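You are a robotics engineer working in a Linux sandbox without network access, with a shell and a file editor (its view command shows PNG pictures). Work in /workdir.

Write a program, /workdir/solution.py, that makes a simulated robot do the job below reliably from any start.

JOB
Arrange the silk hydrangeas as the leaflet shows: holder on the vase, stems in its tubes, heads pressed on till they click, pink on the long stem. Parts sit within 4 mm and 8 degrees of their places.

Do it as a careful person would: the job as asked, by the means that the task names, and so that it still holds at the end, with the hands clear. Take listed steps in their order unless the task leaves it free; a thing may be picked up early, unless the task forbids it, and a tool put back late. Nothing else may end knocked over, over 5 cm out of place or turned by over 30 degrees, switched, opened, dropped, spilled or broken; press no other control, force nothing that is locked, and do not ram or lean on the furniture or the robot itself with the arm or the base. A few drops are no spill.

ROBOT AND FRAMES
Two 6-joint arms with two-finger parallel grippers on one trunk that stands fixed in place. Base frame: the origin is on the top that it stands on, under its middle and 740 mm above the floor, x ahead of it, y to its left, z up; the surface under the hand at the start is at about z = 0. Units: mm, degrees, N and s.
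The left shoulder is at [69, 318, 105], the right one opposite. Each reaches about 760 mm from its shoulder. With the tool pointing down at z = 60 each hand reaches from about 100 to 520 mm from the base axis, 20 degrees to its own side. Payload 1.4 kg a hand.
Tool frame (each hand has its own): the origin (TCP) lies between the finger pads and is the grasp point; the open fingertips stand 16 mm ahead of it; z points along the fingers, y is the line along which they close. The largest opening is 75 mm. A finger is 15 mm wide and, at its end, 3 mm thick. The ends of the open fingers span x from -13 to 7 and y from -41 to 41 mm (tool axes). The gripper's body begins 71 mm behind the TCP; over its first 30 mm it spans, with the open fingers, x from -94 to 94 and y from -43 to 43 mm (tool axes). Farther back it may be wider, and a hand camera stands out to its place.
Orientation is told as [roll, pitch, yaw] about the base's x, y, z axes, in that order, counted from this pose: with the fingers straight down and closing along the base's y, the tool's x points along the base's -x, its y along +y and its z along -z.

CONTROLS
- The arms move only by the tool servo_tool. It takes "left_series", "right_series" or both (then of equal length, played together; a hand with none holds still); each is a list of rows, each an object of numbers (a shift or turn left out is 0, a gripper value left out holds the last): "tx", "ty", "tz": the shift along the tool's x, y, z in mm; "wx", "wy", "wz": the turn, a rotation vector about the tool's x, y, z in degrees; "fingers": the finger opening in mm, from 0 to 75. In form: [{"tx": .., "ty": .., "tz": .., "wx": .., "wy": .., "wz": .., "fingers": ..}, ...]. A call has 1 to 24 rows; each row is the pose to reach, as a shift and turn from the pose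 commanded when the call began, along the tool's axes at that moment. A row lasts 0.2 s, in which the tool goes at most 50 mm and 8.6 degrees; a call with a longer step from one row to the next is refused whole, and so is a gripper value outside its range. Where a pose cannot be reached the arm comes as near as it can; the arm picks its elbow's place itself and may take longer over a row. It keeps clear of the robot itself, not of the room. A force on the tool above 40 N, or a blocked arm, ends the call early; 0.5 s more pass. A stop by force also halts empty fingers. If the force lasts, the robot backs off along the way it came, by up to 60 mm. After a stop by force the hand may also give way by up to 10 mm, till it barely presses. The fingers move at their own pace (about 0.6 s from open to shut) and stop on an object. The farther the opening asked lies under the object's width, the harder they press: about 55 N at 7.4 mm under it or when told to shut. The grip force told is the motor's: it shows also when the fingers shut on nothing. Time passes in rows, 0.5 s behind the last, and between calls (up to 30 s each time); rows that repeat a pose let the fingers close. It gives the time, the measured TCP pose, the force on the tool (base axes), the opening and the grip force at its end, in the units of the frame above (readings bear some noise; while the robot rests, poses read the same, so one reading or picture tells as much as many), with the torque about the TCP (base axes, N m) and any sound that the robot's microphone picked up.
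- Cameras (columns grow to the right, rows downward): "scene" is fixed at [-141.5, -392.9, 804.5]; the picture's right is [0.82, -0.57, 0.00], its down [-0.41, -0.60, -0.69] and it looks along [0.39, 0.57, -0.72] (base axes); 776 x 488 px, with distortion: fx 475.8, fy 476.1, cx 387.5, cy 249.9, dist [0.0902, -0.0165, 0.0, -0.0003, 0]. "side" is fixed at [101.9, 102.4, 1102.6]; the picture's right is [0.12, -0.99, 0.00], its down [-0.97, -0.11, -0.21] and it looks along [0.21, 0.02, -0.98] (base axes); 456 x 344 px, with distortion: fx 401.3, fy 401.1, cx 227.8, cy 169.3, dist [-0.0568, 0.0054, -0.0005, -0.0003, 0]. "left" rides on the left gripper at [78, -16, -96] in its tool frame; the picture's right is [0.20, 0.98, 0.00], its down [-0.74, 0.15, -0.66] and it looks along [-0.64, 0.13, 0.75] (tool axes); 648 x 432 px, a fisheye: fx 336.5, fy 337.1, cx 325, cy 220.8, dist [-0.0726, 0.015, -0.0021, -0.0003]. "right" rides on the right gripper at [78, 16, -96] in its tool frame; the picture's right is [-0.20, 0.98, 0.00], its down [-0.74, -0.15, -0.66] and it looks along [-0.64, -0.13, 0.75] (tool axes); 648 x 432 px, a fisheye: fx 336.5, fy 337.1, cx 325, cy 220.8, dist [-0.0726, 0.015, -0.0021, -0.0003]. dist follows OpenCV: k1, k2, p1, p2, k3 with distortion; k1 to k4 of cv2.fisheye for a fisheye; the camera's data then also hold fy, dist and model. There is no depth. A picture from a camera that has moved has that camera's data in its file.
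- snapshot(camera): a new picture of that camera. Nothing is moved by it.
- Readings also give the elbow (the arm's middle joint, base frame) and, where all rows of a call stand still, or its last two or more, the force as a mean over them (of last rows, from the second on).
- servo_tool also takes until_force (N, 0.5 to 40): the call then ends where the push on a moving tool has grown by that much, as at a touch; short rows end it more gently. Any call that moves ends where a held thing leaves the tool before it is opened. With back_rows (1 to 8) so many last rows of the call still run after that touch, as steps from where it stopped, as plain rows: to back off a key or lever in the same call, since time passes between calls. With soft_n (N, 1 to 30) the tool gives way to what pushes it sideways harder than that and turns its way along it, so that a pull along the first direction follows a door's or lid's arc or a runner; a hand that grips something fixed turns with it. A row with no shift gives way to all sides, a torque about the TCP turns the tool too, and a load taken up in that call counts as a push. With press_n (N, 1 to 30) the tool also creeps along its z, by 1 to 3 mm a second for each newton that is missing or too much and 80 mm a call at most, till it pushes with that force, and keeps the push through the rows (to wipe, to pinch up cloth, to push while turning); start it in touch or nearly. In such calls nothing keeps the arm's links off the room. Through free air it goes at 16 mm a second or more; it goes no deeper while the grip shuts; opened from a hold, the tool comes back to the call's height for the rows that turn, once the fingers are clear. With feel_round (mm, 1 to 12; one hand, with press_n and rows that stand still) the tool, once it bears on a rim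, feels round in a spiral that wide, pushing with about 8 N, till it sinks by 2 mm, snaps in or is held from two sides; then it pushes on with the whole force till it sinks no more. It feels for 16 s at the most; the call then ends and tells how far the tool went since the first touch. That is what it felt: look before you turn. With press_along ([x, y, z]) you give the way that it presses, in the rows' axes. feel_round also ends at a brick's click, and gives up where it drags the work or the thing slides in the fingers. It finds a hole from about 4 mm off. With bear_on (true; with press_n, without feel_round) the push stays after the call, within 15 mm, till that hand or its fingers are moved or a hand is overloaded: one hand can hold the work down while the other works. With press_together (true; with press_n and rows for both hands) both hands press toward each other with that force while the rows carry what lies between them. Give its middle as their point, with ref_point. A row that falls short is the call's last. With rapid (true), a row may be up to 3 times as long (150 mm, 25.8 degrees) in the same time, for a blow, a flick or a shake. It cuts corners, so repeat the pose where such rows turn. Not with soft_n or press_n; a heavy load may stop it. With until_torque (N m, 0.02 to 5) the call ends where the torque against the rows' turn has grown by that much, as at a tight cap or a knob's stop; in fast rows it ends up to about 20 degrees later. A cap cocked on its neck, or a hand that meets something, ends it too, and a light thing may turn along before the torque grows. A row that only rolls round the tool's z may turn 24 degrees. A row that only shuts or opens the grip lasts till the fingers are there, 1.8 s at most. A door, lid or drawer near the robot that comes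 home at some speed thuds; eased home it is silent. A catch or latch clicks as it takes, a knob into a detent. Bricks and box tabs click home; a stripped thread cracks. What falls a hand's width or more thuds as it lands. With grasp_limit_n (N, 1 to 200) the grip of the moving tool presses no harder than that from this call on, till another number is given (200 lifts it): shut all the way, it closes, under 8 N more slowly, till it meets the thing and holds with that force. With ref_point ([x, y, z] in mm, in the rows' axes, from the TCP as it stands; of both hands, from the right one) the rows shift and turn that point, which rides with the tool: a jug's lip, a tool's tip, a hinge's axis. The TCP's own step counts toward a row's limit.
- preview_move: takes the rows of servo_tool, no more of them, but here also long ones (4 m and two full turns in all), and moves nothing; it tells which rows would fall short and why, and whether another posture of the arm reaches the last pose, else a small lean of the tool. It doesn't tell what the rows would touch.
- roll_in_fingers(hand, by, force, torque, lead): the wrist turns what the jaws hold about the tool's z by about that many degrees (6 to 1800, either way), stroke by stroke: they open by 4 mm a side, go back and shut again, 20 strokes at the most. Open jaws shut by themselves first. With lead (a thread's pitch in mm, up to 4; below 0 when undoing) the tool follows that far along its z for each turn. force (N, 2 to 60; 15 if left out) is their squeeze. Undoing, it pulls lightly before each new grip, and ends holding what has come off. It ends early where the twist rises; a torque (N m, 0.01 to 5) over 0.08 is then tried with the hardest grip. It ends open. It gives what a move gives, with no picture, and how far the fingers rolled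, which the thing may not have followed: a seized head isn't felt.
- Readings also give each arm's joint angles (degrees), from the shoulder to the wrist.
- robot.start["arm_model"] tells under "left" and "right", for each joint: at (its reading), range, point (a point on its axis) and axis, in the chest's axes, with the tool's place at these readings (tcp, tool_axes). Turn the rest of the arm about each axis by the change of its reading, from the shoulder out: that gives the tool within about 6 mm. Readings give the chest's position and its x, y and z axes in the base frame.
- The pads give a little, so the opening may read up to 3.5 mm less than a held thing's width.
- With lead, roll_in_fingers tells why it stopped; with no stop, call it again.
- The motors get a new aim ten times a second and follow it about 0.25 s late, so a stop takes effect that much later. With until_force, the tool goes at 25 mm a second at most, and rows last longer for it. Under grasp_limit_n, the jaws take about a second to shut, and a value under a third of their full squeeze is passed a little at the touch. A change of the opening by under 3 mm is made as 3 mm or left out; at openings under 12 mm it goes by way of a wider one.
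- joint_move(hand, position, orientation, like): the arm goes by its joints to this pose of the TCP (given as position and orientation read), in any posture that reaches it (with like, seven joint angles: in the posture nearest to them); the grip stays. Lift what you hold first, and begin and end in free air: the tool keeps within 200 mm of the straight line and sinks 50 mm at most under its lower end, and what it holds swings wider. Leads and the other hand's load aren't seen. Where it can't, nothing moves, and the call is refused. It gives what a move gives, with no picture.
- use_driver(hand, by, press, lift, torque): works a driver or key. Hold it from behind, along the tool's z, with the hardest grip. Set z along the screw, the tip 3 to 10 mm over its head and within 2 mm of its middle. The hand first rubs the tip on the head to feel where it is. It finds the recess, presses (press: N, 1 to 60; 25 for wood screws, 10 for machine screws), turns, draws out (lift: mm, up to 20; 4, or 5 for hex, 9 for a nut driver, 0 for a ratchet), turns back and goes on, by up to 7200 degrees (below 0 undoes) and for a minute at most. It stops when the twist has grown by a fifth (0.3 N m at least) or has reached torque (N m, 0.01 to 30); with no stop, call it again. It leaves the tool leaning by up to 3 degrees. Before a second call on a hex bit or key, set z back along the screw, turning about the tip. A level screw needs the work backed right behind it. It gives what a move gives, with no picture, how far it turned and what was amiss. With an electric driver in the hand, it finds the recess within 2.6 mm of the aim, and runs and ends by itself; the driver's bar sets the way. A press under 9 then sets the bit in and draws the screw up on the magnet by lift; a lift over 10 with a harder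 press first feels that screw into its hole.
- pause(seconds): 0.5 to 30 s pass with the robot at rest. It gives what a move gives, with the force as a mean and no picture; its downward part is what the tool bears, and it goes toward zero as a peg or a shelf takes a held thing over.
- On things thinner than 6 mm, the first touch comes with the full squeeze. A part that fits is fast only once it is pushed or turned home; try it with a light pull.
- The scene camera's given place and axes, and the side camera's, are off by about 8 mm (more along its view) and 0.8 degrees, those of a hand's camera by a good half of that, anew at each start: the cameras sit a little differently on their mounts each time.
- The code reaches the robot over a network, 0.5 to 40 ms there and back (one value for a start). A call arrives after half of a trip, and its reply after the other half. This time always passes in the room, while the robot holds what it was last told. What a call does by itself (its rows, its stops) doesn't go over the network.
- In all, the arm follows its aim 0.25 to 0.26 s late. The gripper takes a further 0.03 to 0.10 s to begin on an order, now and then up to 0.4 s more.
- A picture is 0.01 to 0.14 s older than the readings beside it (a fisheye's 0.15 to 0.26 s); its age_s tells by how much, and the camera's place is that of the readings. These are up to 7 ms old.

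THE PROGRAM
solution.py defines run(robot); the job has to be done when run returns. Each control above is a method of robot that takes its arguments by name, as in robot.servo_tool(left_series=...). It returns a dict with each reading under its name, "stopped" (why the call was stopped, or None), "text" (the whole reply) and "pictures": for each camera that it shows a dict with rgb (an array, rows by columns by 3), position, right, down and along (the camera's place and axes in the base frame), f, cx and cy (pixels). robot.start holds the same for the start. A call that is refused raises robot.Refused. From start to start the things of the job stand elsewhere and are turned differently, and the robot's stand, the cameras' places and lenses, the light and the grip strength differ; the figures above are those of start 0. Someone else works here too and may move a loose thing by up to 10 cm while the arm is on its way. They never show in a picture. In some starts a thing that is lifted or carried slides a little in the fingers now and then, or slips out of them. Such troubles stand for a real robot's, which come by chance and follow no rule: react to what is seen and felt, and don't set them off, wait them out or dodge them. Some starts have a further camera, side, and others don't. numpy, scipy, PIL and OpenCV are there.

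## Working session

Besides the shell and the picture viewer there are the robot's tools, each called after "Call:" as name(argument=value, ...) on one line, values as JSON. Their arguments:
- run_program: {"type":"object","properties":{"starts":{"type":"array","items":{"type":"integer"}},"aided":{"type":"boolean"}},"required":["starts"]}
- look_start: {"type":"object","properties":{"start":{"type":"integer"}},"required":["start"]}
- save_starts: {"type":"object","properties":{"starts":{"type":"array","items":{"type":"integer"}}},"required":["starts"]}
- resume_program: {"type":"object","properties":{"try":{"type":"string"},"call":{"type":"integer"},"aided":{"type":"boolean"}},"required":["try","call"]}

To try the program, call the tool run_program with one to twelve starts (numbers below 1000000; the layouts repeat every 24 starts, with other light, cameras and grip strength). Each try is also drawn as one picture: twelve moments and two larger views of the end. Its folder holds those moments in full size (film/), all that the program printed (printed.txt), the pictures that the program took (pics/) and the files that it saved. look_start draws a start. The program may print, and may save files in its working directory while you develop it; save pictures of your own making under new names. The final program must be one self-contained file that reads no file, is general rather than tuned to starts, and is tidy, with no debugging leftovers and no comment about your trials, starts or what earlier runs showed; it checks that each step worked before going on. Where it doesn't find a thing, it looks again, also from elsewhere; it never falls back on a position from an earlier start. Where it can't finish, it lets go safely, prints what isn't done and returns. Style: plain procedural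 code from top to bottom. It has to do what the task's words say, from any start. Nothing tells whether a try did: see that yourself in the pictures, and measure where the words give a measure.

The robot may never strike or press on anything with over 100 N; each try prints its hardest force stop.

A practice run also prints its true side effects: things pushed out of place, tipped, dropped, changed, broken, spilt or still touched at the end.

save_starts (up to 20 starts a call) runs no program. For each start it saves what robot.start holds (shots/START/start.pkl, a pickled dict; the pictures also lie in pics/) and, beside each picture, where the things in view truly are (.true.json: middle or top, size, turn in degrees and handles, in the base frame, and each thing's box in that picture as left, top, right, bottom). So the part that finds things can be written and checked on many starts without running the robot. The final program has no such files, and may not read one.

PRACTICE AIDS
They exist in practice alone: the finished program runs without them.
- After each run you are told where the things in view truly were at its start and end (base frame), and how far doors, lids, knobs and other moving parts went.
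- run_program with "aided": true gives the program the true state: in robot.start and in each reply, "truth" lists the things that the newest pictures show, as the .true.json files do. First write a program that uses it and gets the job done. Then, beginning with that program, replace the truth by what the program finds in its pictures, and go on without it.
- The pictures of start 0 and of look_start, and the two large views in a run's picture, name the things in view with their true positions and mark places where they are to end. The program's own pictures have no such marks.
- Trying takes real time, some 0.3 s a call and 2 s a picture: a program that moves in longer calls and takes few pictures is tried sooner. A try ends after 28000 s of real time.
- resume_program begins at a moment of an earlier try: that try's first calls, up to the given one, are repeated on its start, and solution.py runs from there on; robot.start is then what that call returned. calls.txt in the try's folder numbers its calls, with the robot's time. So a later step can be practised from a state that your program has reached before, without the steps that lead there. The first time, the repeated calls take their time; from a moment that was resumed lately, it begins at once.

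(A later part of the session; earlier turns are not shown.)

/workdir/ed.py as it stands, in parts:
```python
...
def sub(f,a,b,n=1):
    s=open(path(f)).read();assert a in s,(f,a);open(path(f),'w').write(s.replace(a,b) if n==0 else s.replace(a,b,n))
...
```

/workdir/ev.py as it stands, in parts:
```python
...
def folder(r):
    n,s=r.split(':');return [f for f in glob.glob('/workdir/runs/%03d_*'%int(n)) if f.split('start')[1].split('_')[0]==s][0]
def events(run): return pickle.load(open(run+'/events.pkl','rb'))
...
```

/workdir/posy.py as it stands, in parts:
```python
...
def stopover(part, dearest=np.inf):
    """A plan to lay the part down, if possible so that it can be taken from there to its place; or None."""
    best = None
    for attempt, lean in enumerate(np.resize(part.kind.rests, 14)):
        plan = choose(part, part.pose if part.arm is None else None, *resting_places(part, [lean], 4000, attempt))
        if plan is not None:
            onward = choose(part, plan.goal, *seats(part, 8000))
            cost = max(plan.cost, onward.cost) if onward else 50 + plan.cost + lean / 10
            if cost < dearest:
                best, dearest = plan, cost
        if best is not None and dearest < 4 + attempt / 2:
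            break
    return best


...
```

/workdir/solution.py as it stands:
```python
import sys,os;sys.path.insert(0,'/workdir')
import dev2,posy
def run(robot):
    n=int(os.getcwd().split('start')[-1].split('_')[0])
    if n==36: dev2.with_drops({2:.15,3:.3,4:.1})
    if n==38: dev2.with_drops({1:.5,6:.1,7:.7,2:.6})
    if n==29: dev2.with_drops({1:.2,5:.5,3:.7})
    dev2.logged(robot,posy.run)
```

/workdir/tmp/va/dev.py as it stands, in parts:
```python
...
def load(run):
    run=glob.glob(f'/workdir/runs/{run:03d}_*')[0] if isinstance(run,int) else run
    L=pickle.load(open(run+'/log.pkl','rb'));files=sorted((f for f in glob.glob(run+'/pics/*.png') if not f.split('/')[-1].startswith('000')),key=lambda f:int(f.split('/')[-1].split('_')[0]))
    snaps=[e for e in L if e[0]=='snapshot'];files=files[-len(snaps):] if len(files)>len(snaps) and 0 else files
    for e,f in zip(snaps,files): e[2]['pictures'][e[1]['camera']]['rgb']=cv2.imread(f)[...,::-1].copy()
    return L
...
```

```bash
cd /workdir && cat > tmp/e104.py <<'EOF'
from ed import *
sub('70', 'cost = max(plan.cost, onward.cost) if onward else 50 + plan.cost + lean / 10', 'cost = max(plan.cost, onward.cost) + (lean / 150) ** 2 if onward else 50 + plan.cost + lean / 10')
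sub('70', '''    """A plan to lay the part down, if possible so that it can be taken from there to its place; or None."""
''', '''    """A plan to lay the part down, if possible so that it can be taken from there to its place; or None.

    The more a part leans at rest, the less steadily it lies.
    """
''')
EOF
PYTHONPATH=/workdir python tmp/e104.py && python build.py && awk 'length>120' posy.py; (python t13.py 11 11 11 11 > tmp/a.txt &  python t13.py 9 13 8 13 9 > tmp/b.txt; wait); cat tmp/a.txt tmp/b.txt
```

```text
11 [390. 172.] l 1.3/-43 | l 3.6/-45 | *l2.5@50>l 2.5/-59 | *l8.4@-88>T-58>-0r 1.8/-68 | l 2.8/-58 f17,12 t0 | l 1.7/-38 f34,41 t0 | l 1.9/-42 f29,29 t0 40s
11 [390. 172.] l 1.3/-38 | l 3.2/-45 | l 1.9/-67 | *l5.4@-85>l 4.0/-62 | l 2.8/-56 f14,9 t0 | l 1.8/-44 f25,31 t0 | l 1.8/-33 f33,36 t0 20s
11 [390. 172.] l 1.3/-42 | l 3.1/-49 | l 5.4/ -3 | *l7.5@-88>T-54>0r 1.7/-65 | l 2.8/-57 f20,13 t0 | l 1.7/-41 f27,40 t0 | l 1.9/-43 f23,30 t0 48s
11 [390. 172.] l 1.3/-37 | l 3.2/-53 | *l2.7@49>l 2.5/-61 | *l8.6@-84>T-63>0r 1.8/-58 | l 2.8/-57 f20,13 t0 | l 1.7/-38 f33,40 t0 | l 1.8/-44 f32,33 t0 44s
9 [370. 207.] l 1.3/-28 | T130>38r 7.8/-92 | l 4.3/-39 | *l2.1@50>l 2.0/-55 | l 2.8/-57 f16,14 t0 | l 1.8/-34 f26,33 t0 | l 1.9/-39 f22,26 t0 22s
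13 [376. -93.] r 1.4/-22 | l 1.8/-59 | l 4.4/ 57 | *l7.0@-84>l 3.2/-72 | r 2.7/-57 f17,11 t0 | r 1.6/-30 f33,39 t0 | r 1.9/-43 f27,27 t0 46s
8 [395. 185.] l 1.4/-34 | l 1.7/-82 | T-60>0r 1.8/-67 | l 6.9/-66 | l 2.8/-57 f20,14 t0 | l 1.8/-43 f30,32 t0 | l 2.5/-57 f22,35 t0 29s
13 [376. -93.] r 1.4/-27 | l 1.8/-68 | r 1.7/-84 | T-49>0r 1.9/-56 | r 2.7/-55 f16,11 t0 | r 1.9/-45 f25,28 t0 | r 1.7/-39 f37,46 t0 53s
9 [370. 207.] l 1.3/-35 | T138>51l 8.0/-76 | l 4.5/-40 | *l1.9@50>l 3.7/-60 | l 2.8/-59 f19,15 t0 | l 1.8/-33 f25,32 t0 | l 1.9/-39 f23,26 t0 19s
```

```bash
cd /workdir && cp posy.py solution.py && cp posy.py tmp/v2.py && python -c "import ast;ast.parse(open('solution.py').read())" && python -m pyflakes solution.py 2>/dev/null; wc -l solution.py
```

```text
1898 solution.py
```

Call:
run_program(starts=[502,492,494,491,489,493,484,485])

```text
start 502: the program ran to its end; ended at 1923 s after 1226 calls; force stops 0; side effects: none; picture: runs/030_start502/film.png
truly, at the start (base frame, mm): posy vase middle [380.0, 207.0, 40.0], turned 2.0 degrees; stem holder middle [264.0, -87.0, 35.0], turned 171.0 degrees; long flower stem middle [428.0, 253.0, 14.0], turned 111.0 degrees; short flower stem middle [238.0, 598.0, 20.0], turned 92.0 degrees; short flower stem middle [213.0, 409.0, 26.0], turned -100.0 degrees; hydrangea head middle [283.0, -225.0, 56.0], turned -88.0 degrees; hydrangea head middle [399.0, -96.0, 56.0], turned -88.0 degrees; hydrangea head middle [403.0, -221.0, 56.0], turned -88.0 degrees; parts board middle [341.0, -158.0, 15.0], turned -88.0 degrees; parts board middle [334.0, 447.0, 17.0], turned -109.0 degrees; leaflet middle [628.0, 161.0, 133.0], turned -88.0 degrees
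truly, at the end (base frame, mm): posy vase middle [380.0, 207.0, 40.0], turned 2.0 degrees; stem holder middle [380.0, 207.0, 97.0], turned -90.0 degrees; long flower stem middle [435.0, 207.0, 151.0], turned 3.0 degrees; short flower stem middle [357.0, 249.0, 133.0], turned 120.0 degrees; short flower stem middle [357.0, 165.0, 133.0], turned -116.0 degrees; hydrangea head middle [449.0, 208.0, 244.0], turned -46.0 degrees; hydrangea head middle [354.0, 158.0, 210.0], turned -5.0 degrees; hydrangea head middle [353.0, 255.0, 210.0], turned -16.0 degrees; parts board middle [334.0, 447.0, 17.0], turned -109.0 degrees; parts board middle [341.0, -158.0, 15.0], turned -88.0 degrees
truly, parts that move: hall door lever turns from 0 (shut) to 40 (open) degrees: -0 at the start, -0 to -0 on the way, -0 at the end
The posy is finished.

start 492: the program ran to its end; ended at 1798 s after 1160 calls; force stops 0; side effects: none; picture: runs/030_start492/film.png
truly, at the start (base frame, mm): posy vase middle [351.0, 186.0, 40.0], turned -24.0 degrees; stem holder middle [189.0, -191.0, 27.0], turned -8.0 degrees; long flower stem middle [360.0, 353.0, 38.0], turned -151.0 degrees; short flower stem middle [245.0, 471.0, 27.0], turned 167.0 degrees; short flower stem middle [170.0, 374.0, 20.0], turned 156.0 degrees; hydrangea head middle [302.0, -204.0, 56.0], turned -87.0 degrees; hydrangea head middle [416.0, -74.0, 56.0], turned -87.0 degrees; hydrangea head middle [422.0, -199.0, 56.0], turned -87.0 degrees; parts board middle [323.0, 442.0, 17.0], turned -89.0 degrees; parts board middle [359.0, -136.0, 15.0], turned -87.0 degrees; leaflet middle [632.0, 192.0, 133.0], turned -91.0 degrees
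truly, at the end (base frame, mm): posy vase middle [351.0, 186.0, 40.0], turned -24.0 degrees; stem holder middle [351.0, 185.0, 97.0], turned 32.0 degrees; long flower stem middle [406.0, 188.0, 151.0], turned 6.0 degrees; short flower stem middle [326.0, 144.0, 133.0], turned -123.0 degrees; short flower stem middle [326.0, 227.0, 133.0], turned 122.0 degrees; hydrangea head middle [419.0, 189.0, 244.0], turned -46.0 degrees; hydrangea head middle [324.0, 137.0, 210.0], turned -44.0 degrees; hydrangea head middle [322.0, 232.0, 210.0], turned -79.0 degrees; parts board middle [323.0, 442.0, 17.0], turned -89.0 degrees; parts board middle [359.0, -136.0, 15.0], turned -88.0 degrees
truly, parts that move: hall door lever turns from 0 (shut) to 40 (open) degrees: -0 at the start, -0 to -0 on the way, -0 at the end
Trying again: the long stem does not go in.
The posy is finished.

start 494: the program ran to its end; ended at 1977 s after 1294 calls; force stops 0; side effects: none; picture: runs/030_start494/film.png
truly, at the start (base frame, mm): posy vase middle [349.0, 178.0, 40.0], turned 166.0 degrees; stem holder middle [211.0, -138.0, 31.0], turned -163.0 degrees; long flower stem middle [383.0, 370.0, 38.0], turned 167.0 degrees; short flower stem middle [199.0, 307.0, 19.0], turned -81.0 degrees; short flower stem middle [271.0, 432.0, 27.0], turned -83.0 degrees; hydrangea head middle [298.0, -158.0, 56.0], turned -88.0 degrees; hydrangea head middle [413.0, -29.0, 56.0], turned -88.0 degrees; hydrangea head middle [418.0, -154.0, 56.0], turned -88.0 degrees; parts board middle [355.0, 423.0, 17.0], turned -87.0 degrees; parts board middle [356.0, -91.0, 15.0], turned -88.0 degrees; leaflet middle [625.0, 179.0, 133.0], turned -90.0 degrees
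truly, at the end (base frame, mm): posy vase middle [349.0, 178.0, 40.0], turned 166.0 degrees; stem holder middle [349.0, 178.0, 97.0], turned -89.0 degrees; long flower stem middle [403.0, 181.0, 151.0], turned 6.0 degrees; short flower stem middle [326.0, 221.0, 134.0], turned 118.0 degrees; short flower stem middle [326.0, 136.0, 133.0], turned -115.0 degrees; hydrangea head middle [417.0, 182.0, 244.0], turned -57.0 degrees; hydrangea head middle [323.0, 129.0, 210.0], turned -68.0 degrees; hydrangea head middle [320.0, 226.0, 210.0], turned -82.0 degrees; parts board middle [355.0, 423.0, 17.0], turned -87.0 degrees
truly, parts that move: hall door lever turns from 0 (shut) to 40 (open) degrees: -0 at the start, -0 to -0 on the way, -0 at the end
The posy is finished.

start 491: the program ran to its end; ended at 1837 s after 1190 calls; force stops 0; side effects: none; picture: runs/030_start491/film.png
truly, at the start (base frame, mm): posy vase middle [390.0, 172.0, 40.0], turned 63.0 degrees; stem holder middle [209.0, -6.0, 31.0], turned -153.0 degrees; long flower stem middle [354.0, 567.0, 38.0], turned -165.0 degrees; short flower stem middle [239.0, 536.0, 33.0], turned -37.0 degrees; short flower stem middle [298.0, 306.0, 21.0], turned -43.0 degrees; hydrangea head middle [281.0, -130.0, 56.0], turned -99.0 degrees; hydrangea head middle [419.0, -25.0, 56.0], turned -99.0 degrees; hydrangea head middle [400.0, -149.0, 56.0], turned -99.0 degrees; parts board middle [331.0, 491.0, 17.0], turned -81.0 degrees; leaflet middle [622.0, 171.0, 133.0], turned -87.0 degrees; parts board middle [350.0, -75.0, 15.0], turned -99.0 degrees
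truly, at the end (base frame, mm): posy vase middle [390.0, 172.0, 40.0], turned 63.0 degrees; stem holder middle [390.0, 172.0, 97.0], turned -90.0 degrees; long flower stem middle [445.0, 171.0, 151.0], turned -1.0 degrees; short flower stem middle [364.0, 132.0, 133.0], turned -124.0 degrees; short flower stem middle [366.0, 214.0, 133.0], turned 124.0 degrees; hydrangea head middle [459.0, 172.0, 245.0], turned -87.0 degrees; hydrangea head middle [362.0, 125.0, 210.0], turned -113.0 degrees; hydrangea head middle [362.0, 220.0, 210.0], turned -99.0 degrees; parts board middle [331.0, 491.0, 17.0], turned -81.0 degrees
truly, parts that move: hall door lever turns from 0 (shut) to 40 (open) degrees: -0 at the start, -0 to -0 on the way, -0 at the end
The posy is finished.

start 489: the program ran to its end; ended at 2010 s after 1277 calls; force stops 0; side effects: none; picture: runs/030_start489/film.png
truly, at the start (base frame, mm): posy vase middle [370.0, 207.0, 40.0], turned -108.0 degrees; stem holder middle [235.0, -39.0, 35.0], turned 158.0 degrees; long flower stem middle [417.0, 617.0, 21.0], turned 86.0 degrees; short flower stem middle [235.0, 622.0, 20.0], turned 101.0 degrees; short flower stem middle [223.0, 379.0, 24.0], turned 62.0 degrees; hydrangea head middle [261.0, -153.0, 56.0], turned -97.0 degrees; hydrangea head middle [395.0, -43.0, 56.0], turned -97.0 degrees; hydrangea head middle [380.0, -167.0, 56.0], turned -97.0 degrees; parts board middle [343.0, 466.0, 17.0], turned -102.0 degrees; parts board middle [329.0, -95.0, 15.0], turned -97.0 degrees; leaflet middle [615.0, 163.0, 133.0], turned -90.0 degrees
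truly, at the end (base frame, mm): posy vase middle [370.0, 206.0, 40.0], turned -108.0 degrees; stem holder middle [370.0, 206.0, 97.0], turned 152.0 degrees; long flower stem middle [424.0, 209.0, 151.0], turned 6.0 degrees; short flower stem middle [347.0, 164.0, 133.0], turned -115.0 degrees; short flower stem middle [344.0, 247.0, 133.0], turned 126.0 degrees; hydrangea head middle [438.0, 210.0, 244.0], turned -103.0 degrees; hydrangea head middle [340.0, 253.0, 210.0], turned -50.0 degrees; hydrangea head middle [345.0, 157.0, 210.0], turned -32.0 degrees; parts board middle [343.0, 466.0, 17.0], turned -102.0 degrees
truly, parts that move: hall door lever turns from 0 (shut) to 40 (open) degrees: -0 at the start, -0 to -0 on the way, -0 at the end
The posy is finished.

start 493: the program ran to its end; ended at 1724 s after 1122 calls; force stops 0; side effects: none; picture: runs/030_start493/film.png
truly, at the start (base frame, mm): posy vase middle [376.0, -93.0, 40.0], turned -36.0 degrees; stem holder middle [262.0, -414.0, 35.0], turned 149.0 degrees; long flower stem middle [491.0, 230.0, 34.0], turned 108.0 degrees; short flower stem middle [236.0, 234.0, 29.0], turned -169.0 degrees; short flower stem middle [193.0, 198.0, 20.0], turned 155.0 degrees; hydrangea head middle [285.0, -509.0, 56.0], turned -90.0 degrees; hydrangea head middle [405.0, -385.0, 56.0], turned -90.0 degrees; hydrangea head middle [405.0, -510.0, 56.0], turned -90.0 degrees; parts board middle [332.0, 208.0, 17.0], turned -99.0 degrees; parts board middle [345.0, -445.0, 15.0], turned -90.0 degrees; leaflet middle [612.0, -103.0, 133.0], turned -92.0 degrees
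truly, at the end (base frame, mm): posy vase middle [376.0, -93.0, 40.0], turned -36.0 degrees; stem holder middle [376.0, -93.0, 97.0], turned -91.0 degrees; long flower stem middle [430.0, -96.0, 151.0], turned -4.0 degrees; short flower stem middle [354.0, -50.0, 133.0], turned 117.0 degrees; short flower stem middle [352.0, -134.0, 133.0], turned -117.0 degrees; hydrangea head middle [444.0, -95.0, 245.0], turned -34.0 degrees; hydrangea head middle [348.0, -141.0, 210.0], turned -55.0 degrees; hydrangea head middle [349.0, -44.0, 210.0], turned -22.0 degrees; parts board middle [345.0, -445.0, 15.0], turned -90.0 degrees; parts board middle [332.0, 209.0, 17.0], turned -99.0 degrees
Trying again: the short stem lies badly in the fingers.
The posy is finished.

start 484: the program ran to its end; ended at 1805 s after 1143 calls; force stops 0; side effects: none; picture: runs/030_start484/film.png
truly, at the start (base frame, mm): posy vase middle [346.0, -70.0, 40.0], turned 59.0 degrees; stem holder middle [197.0, -418.0, 31.0], turned -152.0 degrees; long flower stem middle [405.0, 257.0, 38.0], turned -104.0 degrees; short flower stem middle [158.0, 343.0, 19.0], turned -141.0 degrees; short flower stem middle [272.0, 172.0, 27.0], turned 131.0 degrees; hydrangea head middle [283.0, -378.0, 56.0], turned -87.0 degrees; hydrangea head middle [396.0, -247.0, 56.0], turned -87.0 degrees; hydrangea head middle [403.0, -372.0, 56.0], turned -87.0 degrees; parts board middle [339.0, -310.0, 15.0], turned -87.0 degrees; parts board middle [326.0, 234.0, 17.0], turned -62.0 degrees; leaflet middle [623.0, -37.0, 133.0], turned -92.0 degrees
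truly, at the end (base frame, mm): posy vase middle [346.0, -70.0, 40.0], turned 59.0 degrees; stem holder middle [346.0, -70.0, 97.0], turned 30.0 degrees; long flower stem middle [400.0, -69.0, 151.0], turned 4.0 degrees; short flower stem middle [324.0, -27.0, 133.0], turned 116.0 degrees; short flower stem middle [321.0, -111.0, 133.0], turned -120.0 degrees; hydrangea head middle [414.0, -68.0, 244.0], turned 37.0 degrees; hydrangea head middle [318.0, -118.0, 210.0], turned -90.0 degrees; hydrangea head middle [319.0, -21.0, 210.0], turned 39.0 degrees; parts board middle [339.0, -310.0, 15.0], turned -87.0 degrees; parts board middle [326.0, 234.0, 17.0], turned -62.0 degrees
The posy is finished.

start 485: the program ran to its end; ended at 1989 s after 1271 calls; force stops 0; side effects: none; picture: runs/030_start485/film.png
truly, at the start (base frame, mm): posy vase middle [372.0, -55.0, 40.0], turned -162.0 degrees; stem holder middle [205.0, -181.0, 32.0], turned -44.0 degrees; long flower stem middle [545.0, 321.0, 31.0], turned 8.0 degrees; short flower stem middle [160.0, 348.0, 19.0], turned 153.0 degrees; short flower stem middle [221.0, 183.0, 20.0], turned -142.0 degrees; hydrangea head middle [272.0, -329.0, 56.0], turned -94.0 degrees; hydrangea head middle [402.0, -214.0, 56.0], turned -94.0 degrees; hydrangea head middle [392.0, -339.0, 56.0], turned -94.0 degrees; parts board middle [364.0, 250.0, 17.0], turned -94.0 degrees; parts board middle [337.0, -269.0, 15.0], turned -94.0 degrees; leaflet middle [621.0, 2.0, 133.0], turned -88.0 degrees
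truly, at the end (base frame, mm): posy vase middle [372.0, -55.0, 40.0], turned -162.0 degrees; stem holder middle [372.0, -54.0, 97.0], turned 29.0 degrees; long flower stem middle [426.0, -58.0, 151.0], turned -5.0 degrees; short flower stem middle [346.0, -95.0, 134.0], turned -118.0 degrees; short flower stem middle [350.0, -11.0, 133.0], turned 118.0 degrees; hydrangea head middle [440.0, -57.0, 244.0], turned -94.0 degrees; hydrangea head middle [345.0, -6.0, 210.0], turned -55.0 degrees; hydrangea head middle [342.0, -100.0, 210.0], turned 10.0 degrees; parts board middle [337.0, -269.0, 15.0], turned -94.0 degrees; parts board middle [364.0, 250.0, 17.0], turned -94.0 degrees
The posy is finished.
```

View /workdir/runs/030_start502/film.png

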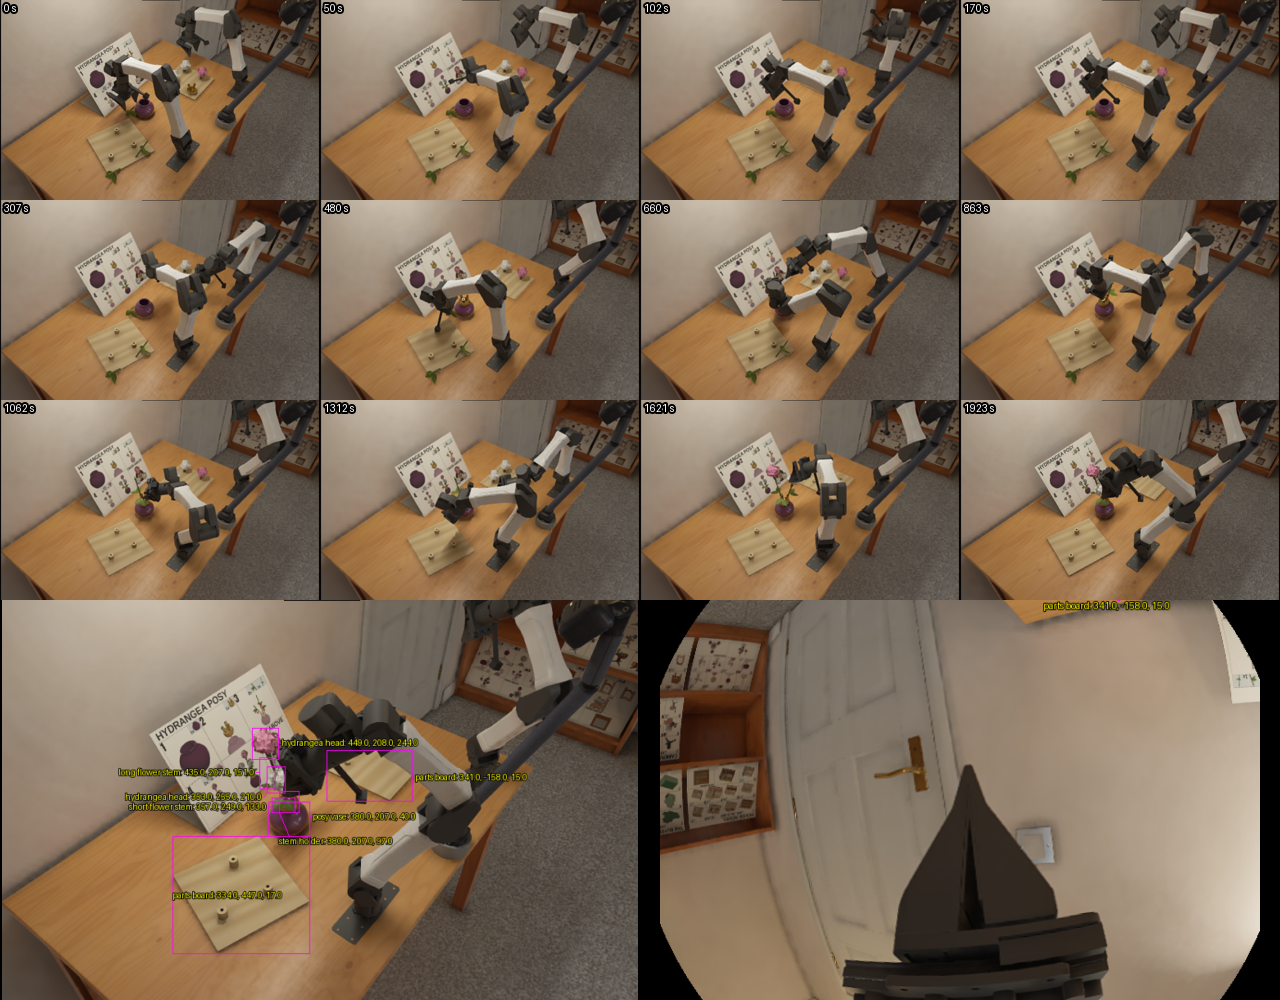

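```bash
cd /workdir && ls runs/030_start502 runs/030_start502/film && cat runs/030_start502/printed.txt | tail -5 && tail -3 runs/030_start502/calls.txt | cut -c1-300
```

```text
runs/030_start502:
calls.txt
film
film.png
pics
printed.txt
solution.py

runs/030_start502/film:
00_0s.png
01_50s.png
02_102s.png
03_170s.png
04_307s.png
05_480s.png
06_660s.png
07_863s.png
08_1062s.png
09_1312s.png
10_1621s.png
11_1923s.png
The posy is finished.
1224 1920.2 s servo_tool
1225 1921.3 s servo_tool
1226 1922.5 s servo_tool
```

```bash
cd /workdir && cat > t62.py <<'EOF'
import sys,glob,cv2,numpy as np
rows=[]
for run in sorted(glob.glob('runs/%03d_*'%int(sys.argv[1]))):
    F=sorted(glob.glob(run+'/pics/*.png'),key=lambda f:int(f.split('/')[-1].split('_')[0]))
    end=cv2.imread(sorted(glob.glob(run+'/film/*.png'))[-1]);h,w=end.shape[:2]
    a=cv2.resize(end,(400,250));b=cv2.resize(cv2.imread(F[-1]),(375,250))
    cv2.putText(a,run.split('start')[1],(5,20),0,.7,(255,255,255),2);rows.append(np.hstack([a,b]))
while len(rows)%2: rows.append(0*rows[0])
cv2.imwrite('tmp/ends.png',np.vstack([np.hstack(rows[i:i+2]) for i in range(0,len(rows),2)]))
EOF
python t62.py 30
```

```text
(no output)
```

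View /workdir/tmp/ends.png

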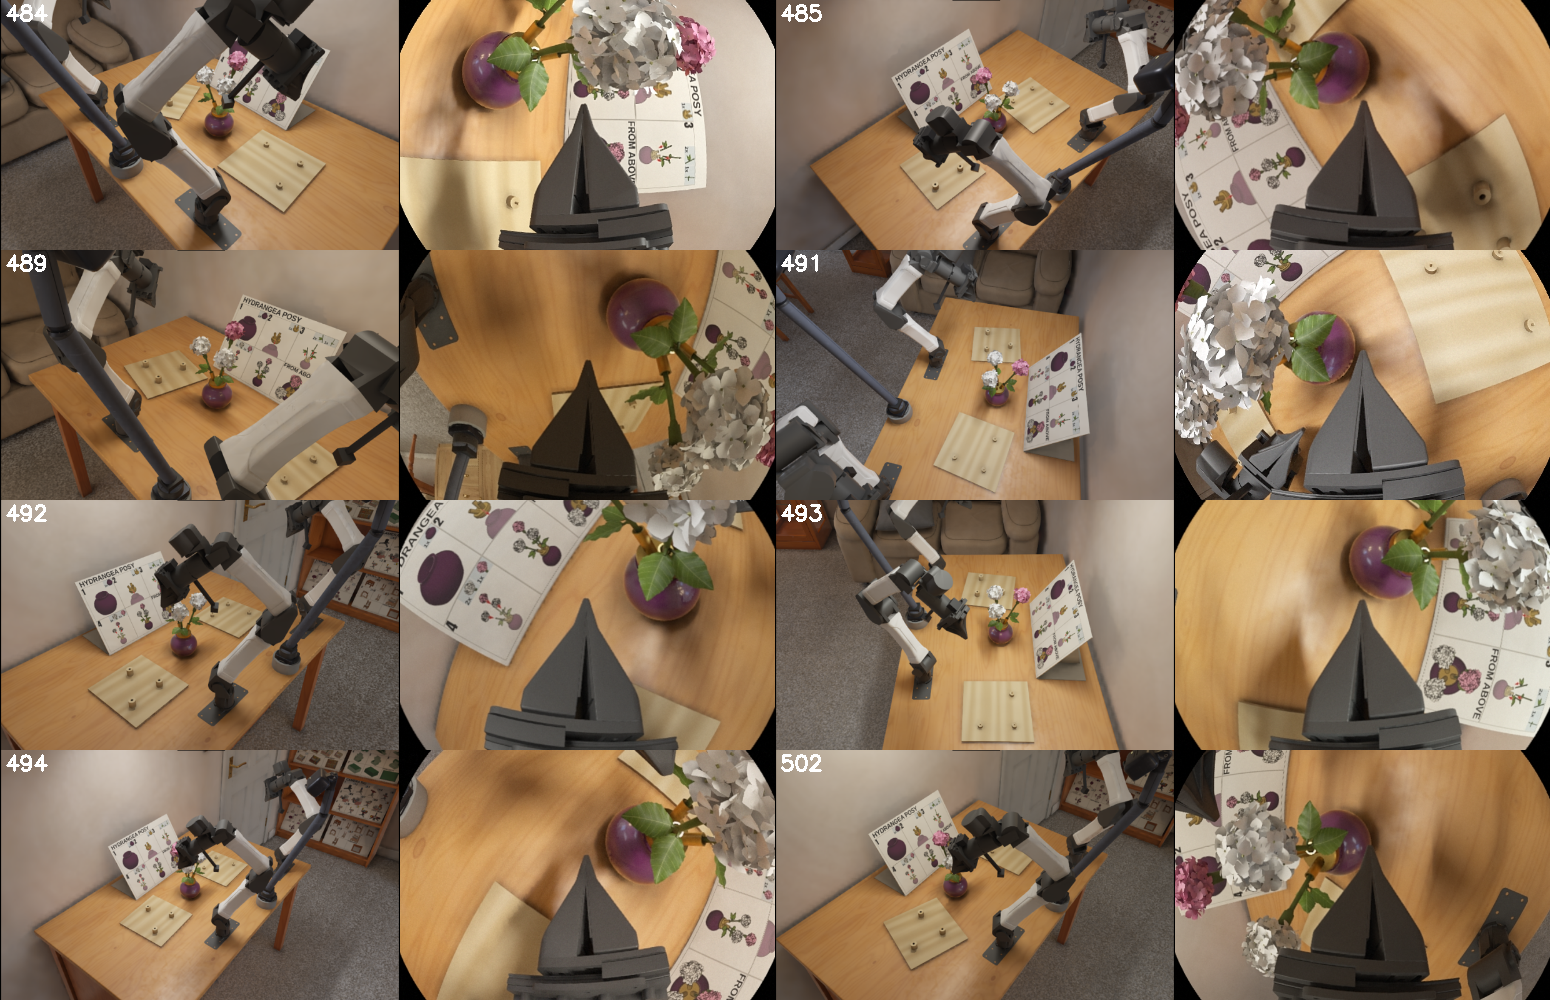

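```bash
cd /workdir && cat src/10_geom.py src/30_cam.py src/40_cal.py src/60_survey.py
```

```text
# ---------------------------------------------------------------- poses

def unit(v):
    return v / (norm(v, axis=-1, keepdims=True) + 1e-12)


def dot(a, b):
    return (a * b).sum(-1)


def angle(a, b):
    return np.degrees(np.arccos(np.clip(dot(unit(a), unit(b)), -1, 1)))


def heading(azimuth, elevation=0.0):
    a, e = np.broadcast_arrays(np.radians(azimuth), np.radians(elevation))
    return np.stack([np.cos(a) * np.cos(e), np.sin(a) * np.cos(e), np.sin(e)], -1)


def shift(x=0.0, y=0.0, z=0.0):
    offset = np.stack(np.broadcast_arrays(x, y, z), -1)
    pose = np.tile(np.eye(4), offset.shape[:-1] + (1, 1))
    pose[..., :3, 3] = offset
    return pose


def spin(axis, degrees):
    """A turn about the axis "x", "y" or "z"."""
    i, j = {"x": (1, 2), "y": (2, 0), "z": (0, 1)}[axis]
    a = np.radians(degrees)
    pose = np.tile(np.eye(4), np.shape(a) + (1, 1))
    pose[..., i, i] = pose[..., j, j] = np.cos(a)
    pose[..., j, i], pose[..., i, j] = np.sin(a), -np.sin(a)
    return pose


def turn_of(pose):
    """The turn about z."""
    return np.degrees(np.arctan2(pose[1, 0], pose[0, 0]))


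def from_step(step):
    """The pose for a shift and a rotation vector."""
    step = np.asarray(step, float)
    pose = shift(*np.moveaxis(step[..., :3], -1, 0))
    turn = Rotation.from_rotvec(step[..., 3:].reshape(-1, 3), degrees=True)
    pose[..., :3, :3] = turn.as_matrix().reshape(step.shape[:-1] + (3, 3))
    return pose


def to_step(pose):
    turn = Rotation.from_matrix(pose[..., :3, :3].reshape(-1, 3, 3)).as_rotvec(degrees=True)
    return np.concatenate([pose[..., :3, 3], turn.reshape(pose.shape[:-2] + (3,))], -1)


def frame(origin, z, toward_x):
    z = unit(np.asarray(z, float))
    y = unit(np.cross(z, toward_x))
    columns = np.stack(np.broadcast_arrays(np.cross(y, z), y, z, origin), -1)
    pose = np.tile(np.eye(4), columns.shape[:-2] + (1, 1))
    pose[..., :3, :] = columns
    return pose


def carry(pose, points):
    """Points (rows) given in the axes of a pose, told in the base frame."""
    return points @ np.swapaxes(pose[..., :3, :3], -1, -2) + pose[..., None, :3, 3]


def lifted(pose, offset):
    """The pose moved by an offset along the base's axes."""
    return shift(*np.moveaxis(np.asarray(offset, float), -1, 0)) @ pose


# ---------------------------------------------------------------- pictures

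# Cuts through a finger, from the tip back: z, the far edge's x, thickness.
FINGER = np.array([(16, -5, 3), (2, -17, 5.5), (-12, -26, 8), (-32, -39, 17), (-52, -54, 25), (-69, -94, 25)])


def project(view, points):
    """The pixels of points of the base frame."""
    x, y, z = np.moveaxis((points - view.camera[:3, 3]) @ view.camera[:3, :3], -1, 0)
    off = np.hypot(x, y) + 1e-9
    theta = np.minimum(np.arctan2(off, z), 1.5)
    scale = theta * np.polyval(view.lens, theta ** 2) / off
    return np.stack([x * scale, y * scale], -1) * view.focal + view.centre


def rays(view, pixels):
    """Directions in the camera's axes."""
    flat = (pixels - view.centre) / view.focal
    theta = off = norm(flat, axis=-1, keepdims=True)
    for _ in range(8):
        theta = off / np.polyval(view.lens, theta ** 2)
    return np.concatenate([unit(flat) * np.sin(theta), np.cos(theta)], -1)


def pick(image, pixels):
    """The image's values at the nearest pixels; those of its border outside."""
    column = np.clip(pixels[..., 0] + 0.5, 0, image.shape[1] - 1).astype(int)
    row = np.clip(pixels[..., 1] + 0.5, 0, image.shape[0] - 1).astype(int)
    return image[row, column]


def camera_pose(arm, calibration, q, pull):
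    joints = q + misreading(calibration, q, pull)
    mount = arm.mount @ from_step(calibration[..., 3, :])
    return arm.home @ from_step(calibration[..., 4, :]) @ links(joints)[-1] @ mount


def finger_mask(view, tool, width):
    """Where the hand's own fingers are in its picture."""
    mask = np.zeros(view.rgb.shape[:2], np.uint8)
    pieces = [[(x, y, z) for x in (-94, -44, 6.5) for y in np.linspace(-44, 44, 9) for z in (-67, -80)]]
    for side in (-1, 1):
        cuts = [[(x, side * (width / 2 + y), z) for x in (far, 6.5) for y in (0, thick)]
                for z, far, thick in FINGER]
        pieces += [a + b for a, b in zip(cuts, cuts[1:])]
    for corners in pieces:
        pixels = project(view, carry(tool, np.array(corners)))
        cv2.fillConvexPoly(mask, cv2.convexHull(pixels.round().astype(np.int32)), 1)
    return mask


def snapshot(arm):
    picture = world.robot.snapshot(camera=arm.name)["pictures"][arm.name]
    view = Record(arm=arm, rgb=np.ascontiguousarray(picture["rgb"]), lens=np.r_[picture["dist"][3::-1], 1],
                  focal=np.array([picture["f"], picture["fy"]]), centre=np.array([picture["cx"], picture["cy"]]),
                  states={a.name: Record(q=a.q, pull=a.pull, width=a.width) for a in world.arms})
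    develop(view)
    return view


def develop(view):
    """Works out where the camera and both tools stood, and which pixels show the room."""
    own = view.states[view.arm.name]
    view.camera = camera_pose(view.arm, view.arm.calibration, own.q, own.pull)
    for arm in world.arms:
        state = view.states[arm.name]
        state.joints = state.q + misreading(arm.calibration, state.q, state.pull)
        state.tool = tool_at(arm, state.joints)
    rows, columns = np.indices(view.rgb.shape[:2])
    blind = finger_mask(view, own.tool, own.width)
    blind[np.hypot(columns - view.centre[0], rows - view.centre[1]) > 0.98 * view.focal[0]] = 1
    blind[[0, -1]] = blind[:, [0, -1]] = 1
    view.clear = cv2.dilate(blind, np.ones((7, 7))) == 0


# ---------------------------------------------------------------- calibration

def keypoints(view):
    sift = cv2.SIFT_create(nfeatures=1500, contrastThreshold=0.012)
    mask = cv2.erode(view.clear.astype(np.uint8), np.ones((15, 15)))
    keys, words = sift.detectAndCompute(cv2.cvtColor(view.rgb, cv2.COLOR_RGB2GRAY), mask)
    if len(keys) < 2:
        return np.tile(UP, (2, 1)), np.zeros((2, 128), np.float32)
    pixels = np.array([key.pt for key in keys]) - 0.25
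    return rays(view, pixels), np.sqrt(words / words.sum(1, keepdims=True))


def matches(view_a, view_b, keys_a, keys_b):
    """Index pairs of keypoints that look alike and fit one relative pose of the two cameras."""
    alike = keys_a[1] @ keys_b[1].T
    i, j = np.arange(len(alike)), alike.argmax(1)
    best, good = alike[i, j], alike.argmax(0)[j] == i
    alike[i, j] = 0
    a, b = keys_a[0], keys_b[0][j]
    across = np.cross(a @ view_a.camera[:3, :3].T, b @ view_b.camera[:3, :3].T)
    good &= (1 - best < 0.64 * (1 - alike.max(1))) & (angle(a, b) > 1)
    good &= abs(across @ unit(view_b.camera[:3, 3] - view_a.camera[:3, 3])) < 0.15
    if good.sum() < 12:
        return []
    a, b = a[good], b[good]
    _, fits = cv2.findEssentialMat(a[:, :2] / a[:, 2:], b[:, :2] / b[:, 2:], np.eye(3),
                                   cv2.USAC_MAGSAC, 0.999, 1.2 / view_a.focal[0])
    if fits is None or fits.sum() < 10:
        return []
    return np.c_[i, j][good][fits.ravel() > 0]


def landmarks(views):
    """Spots seen in three pictures or more: their rough places, and each sighting's view, spot and ray."""
    keys = [keypoints(view) for view in views]
    first = np.cumsum([0] + [len(k[0]) for k in keys])
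    pairs = np.array([pair + first[[a, b]] for a in range(len(views)) for b in range(a)
                      for pair in matches(views[a], views[b], keys[a], keys[b])]).reshape(-1, 2)
    graph = sparse.coo_matrix((np.ones(len(pairs)), pairs.T), shape=(first[-1], first[-1]))
    label = sparse.csgraph.connected_components(graph, directed=False)[1]
    owner, ray = np.repeat(np.arange(len(views)), np.diff(first)), np.vstack([k[0] for k in keys])
    cameras = np.array([view.camera for view in views])
    spots, sightings = [], []
    for group in np.flatnonzero(np.bincount(label) >= 3):
        members = np.flatnonzero(label == group)
        members = members[np.bincount(owner[members])[owner[members]] == 1]
        if len(members) < 3:
            continue
        eyes = cameras[owner[members], :3, 3]
        ways = np.einsum("nij,nj->ni", cameras[owner[members], :3, :3], ray[members])
        across = np.eye(3) - ways[:, :, None] * ways[:, None]
        spot = np.linalg.solve(across.sum(0) + 1e-9 * np.eye(3), np.einsum("nij,nj->i", across, eyes))
        depth = dot(spot - eyes, ways)
        if depth.min() > 60 and depth.max() < 1500:
            sightings += [(member, len(spots)) for member in members]
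            spots.append(spot)
    if len(spots) < 100:
        raise Setback("the pictures show too little to calibrate the arms")
    members, which = np.array(sightings).T
    return np.array(spots), owner[members], which, ray[members]


def calibrate(views):
    """Bundle adjustment of both arms' calibrations and of the landmarks, which it returns."""
    spots, owner, which, ray = landmarks(views)
    sideways = unit(np.cross(ray, [0, 1, 0]))
    sideways = np.stack([sideways, np.cross(ray, sideways)], 1) * views[0].focal[0]
    usual = np.r_[USUAL.ravel(), USUAL.ravel(), np.zeros(6 * len(views))]
    spread = np.r_[SPREAD.ravel(), SPREAD.ravel(), np.full(6 * len(views), 0.07)]
    x = usual.copy()
    slots = np.array([np.r_[30 * (view.arm.side < 0) + np.arange(30), 60 + 6 * k + np.arange(6)]
                      for k, view in enumerate(views)])
    columns = np.repeat(np.c_[slots[owner], len(x) + 3 * which[:, None] + np.arange(3)], 2, 0)
    for tolerance in np.r_[np.geomspace(40, 0.7, 14), [0.7] * 4]:
        tried = x[slots][:, None] + 1e-3 * np.eye(37, 36, -1)
        cameras = np.array([camera_pose(view.arm, t[:, :30].reshape(-1, 5, 6),
                                        view.states[view.arm.name].q + t[:, 30:], view.states[view.arm.name].pull)
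                            for view, t in zip(views, tried)])
        slopes = to_step(inv(cameras[:, :1]) @ cameras[:, 1:]) / 1e-3
        turns = cameras[owner, 0, :3, :3]
        seen = np.einsum("nji,nj->ni", turns, spots[which] - cameras[owner, 0, :3, 3])
        way = unit(seen)
        miss = np.einsum("nij,nj->ni", sideways, way)
        weight = (dot(way, ray) > 0.5) / (1 + dot(miss, miss) / (2 * tolerance) ** 2) / (0.6 * tolerance)
        by_seen = (sideways - miss[:, :, None] * way[:, None]) * (weight / norm(seen, axis=1))[:, None, None]
        by_camera = np.concatenate([-by_seen, np.radians(np.cross(by_seen, seen[:, None]))], 2)
        block = np.concatenate([by_camera @ slopes[owner].swapaxes(1, 2), by_seen @ turns.swapaxes(1, 2)], 2)
        jacobian = sparse.csr_matrix((block.ravel(), columns.ravel(), 39 * np.arange(len(columns) + 1)),
                                     shape=(len(columns), len(x) + spots.size))
        stiffness = np.r_[spread ** -2.0, np.full(spots.size, 1e-5)]
        gradient = jacobian.T @ (miss * weight[:, None]).ravel()
        gradient[:len(x)] += (x - usual) / spread ** 2
        step = spsolve((jacobian.T @ jacobian + sparse.diags(stiffness)).tocsc(), -gradient,
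                       permc_spec="MMD_AT_PLUS_A")
        x += step[:len(x)]
        spots += np.clip(step[len(x):].reshape(-1, 3), -200, 200)
    for arm, calibration in zip(world.arms, x[:60].reshape(2, 5, 6)):
        arm.calibration = calibration
    for view in views:
        develop(view)
    return spots[np.bincount(which, norm(miss, axis=1) < 1.2) >= 3]


# ---------------------------------------------------------------- the first look round

ROUND = np.array([  # postures of the left arm that cover its side of the table and work every joint
    (30, 25, 65, 65, -25, -100), (65, 0, 110, 65, 45, -105), (45, -30, 115, 80, 10, 35), (70, -5, 90, 80, 0, 80),
    (55, 20, 65, 80, 5, 85), (35, 30, 55, 50, 15, 70), (50, -5, 120, 15, 35, 85), (-20, -5, 120, 20, 40, 100),
    (-35, -30, 95, 80, 5, 70), (-60, -20, 125, 75, -40, 75), (-60, -15, 135, 0, -30, 55), (-40, 25, 55, 80, 5, -50),
    (-20, 15, 55, 80, -20, -30), (-45, 0, 115, 20, -45, -85), (-60, -25, 100, 70, -10, -85),
    (-50, -20, 130, 30, 20, -95), REST])


def set_up(robot):
    """Until the table has been seen, the hands stay high and well short of where a leaflet may stand."""
    world.robot, world.arms = robot, [new_arm("left"), new_arm("right")]
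    world.parts, world.sockets, world.gap = [], np.zeros((0, 4)), GAP
    world.leaflet = Record(pose=frame([435, 0, 0], heading(180, 34), [0, -1, 0]), half_width=999, top=300)
    take_readings(robot.start)


def look_round():
    for arm in world.arms:
        sweep(arm, [np.r_[arm.q[0], REST[1:]]])
        hold(arm, 1, fingers=0)
        travel(arm, REST)
        reset_command(arm)
    views = []
    for arm in world.arms:
        views += [snapshot(arm) for posture in ROUND if go(arm, mirrored(arm, posture))]
        arm.sample = views[-1]
    return views
```

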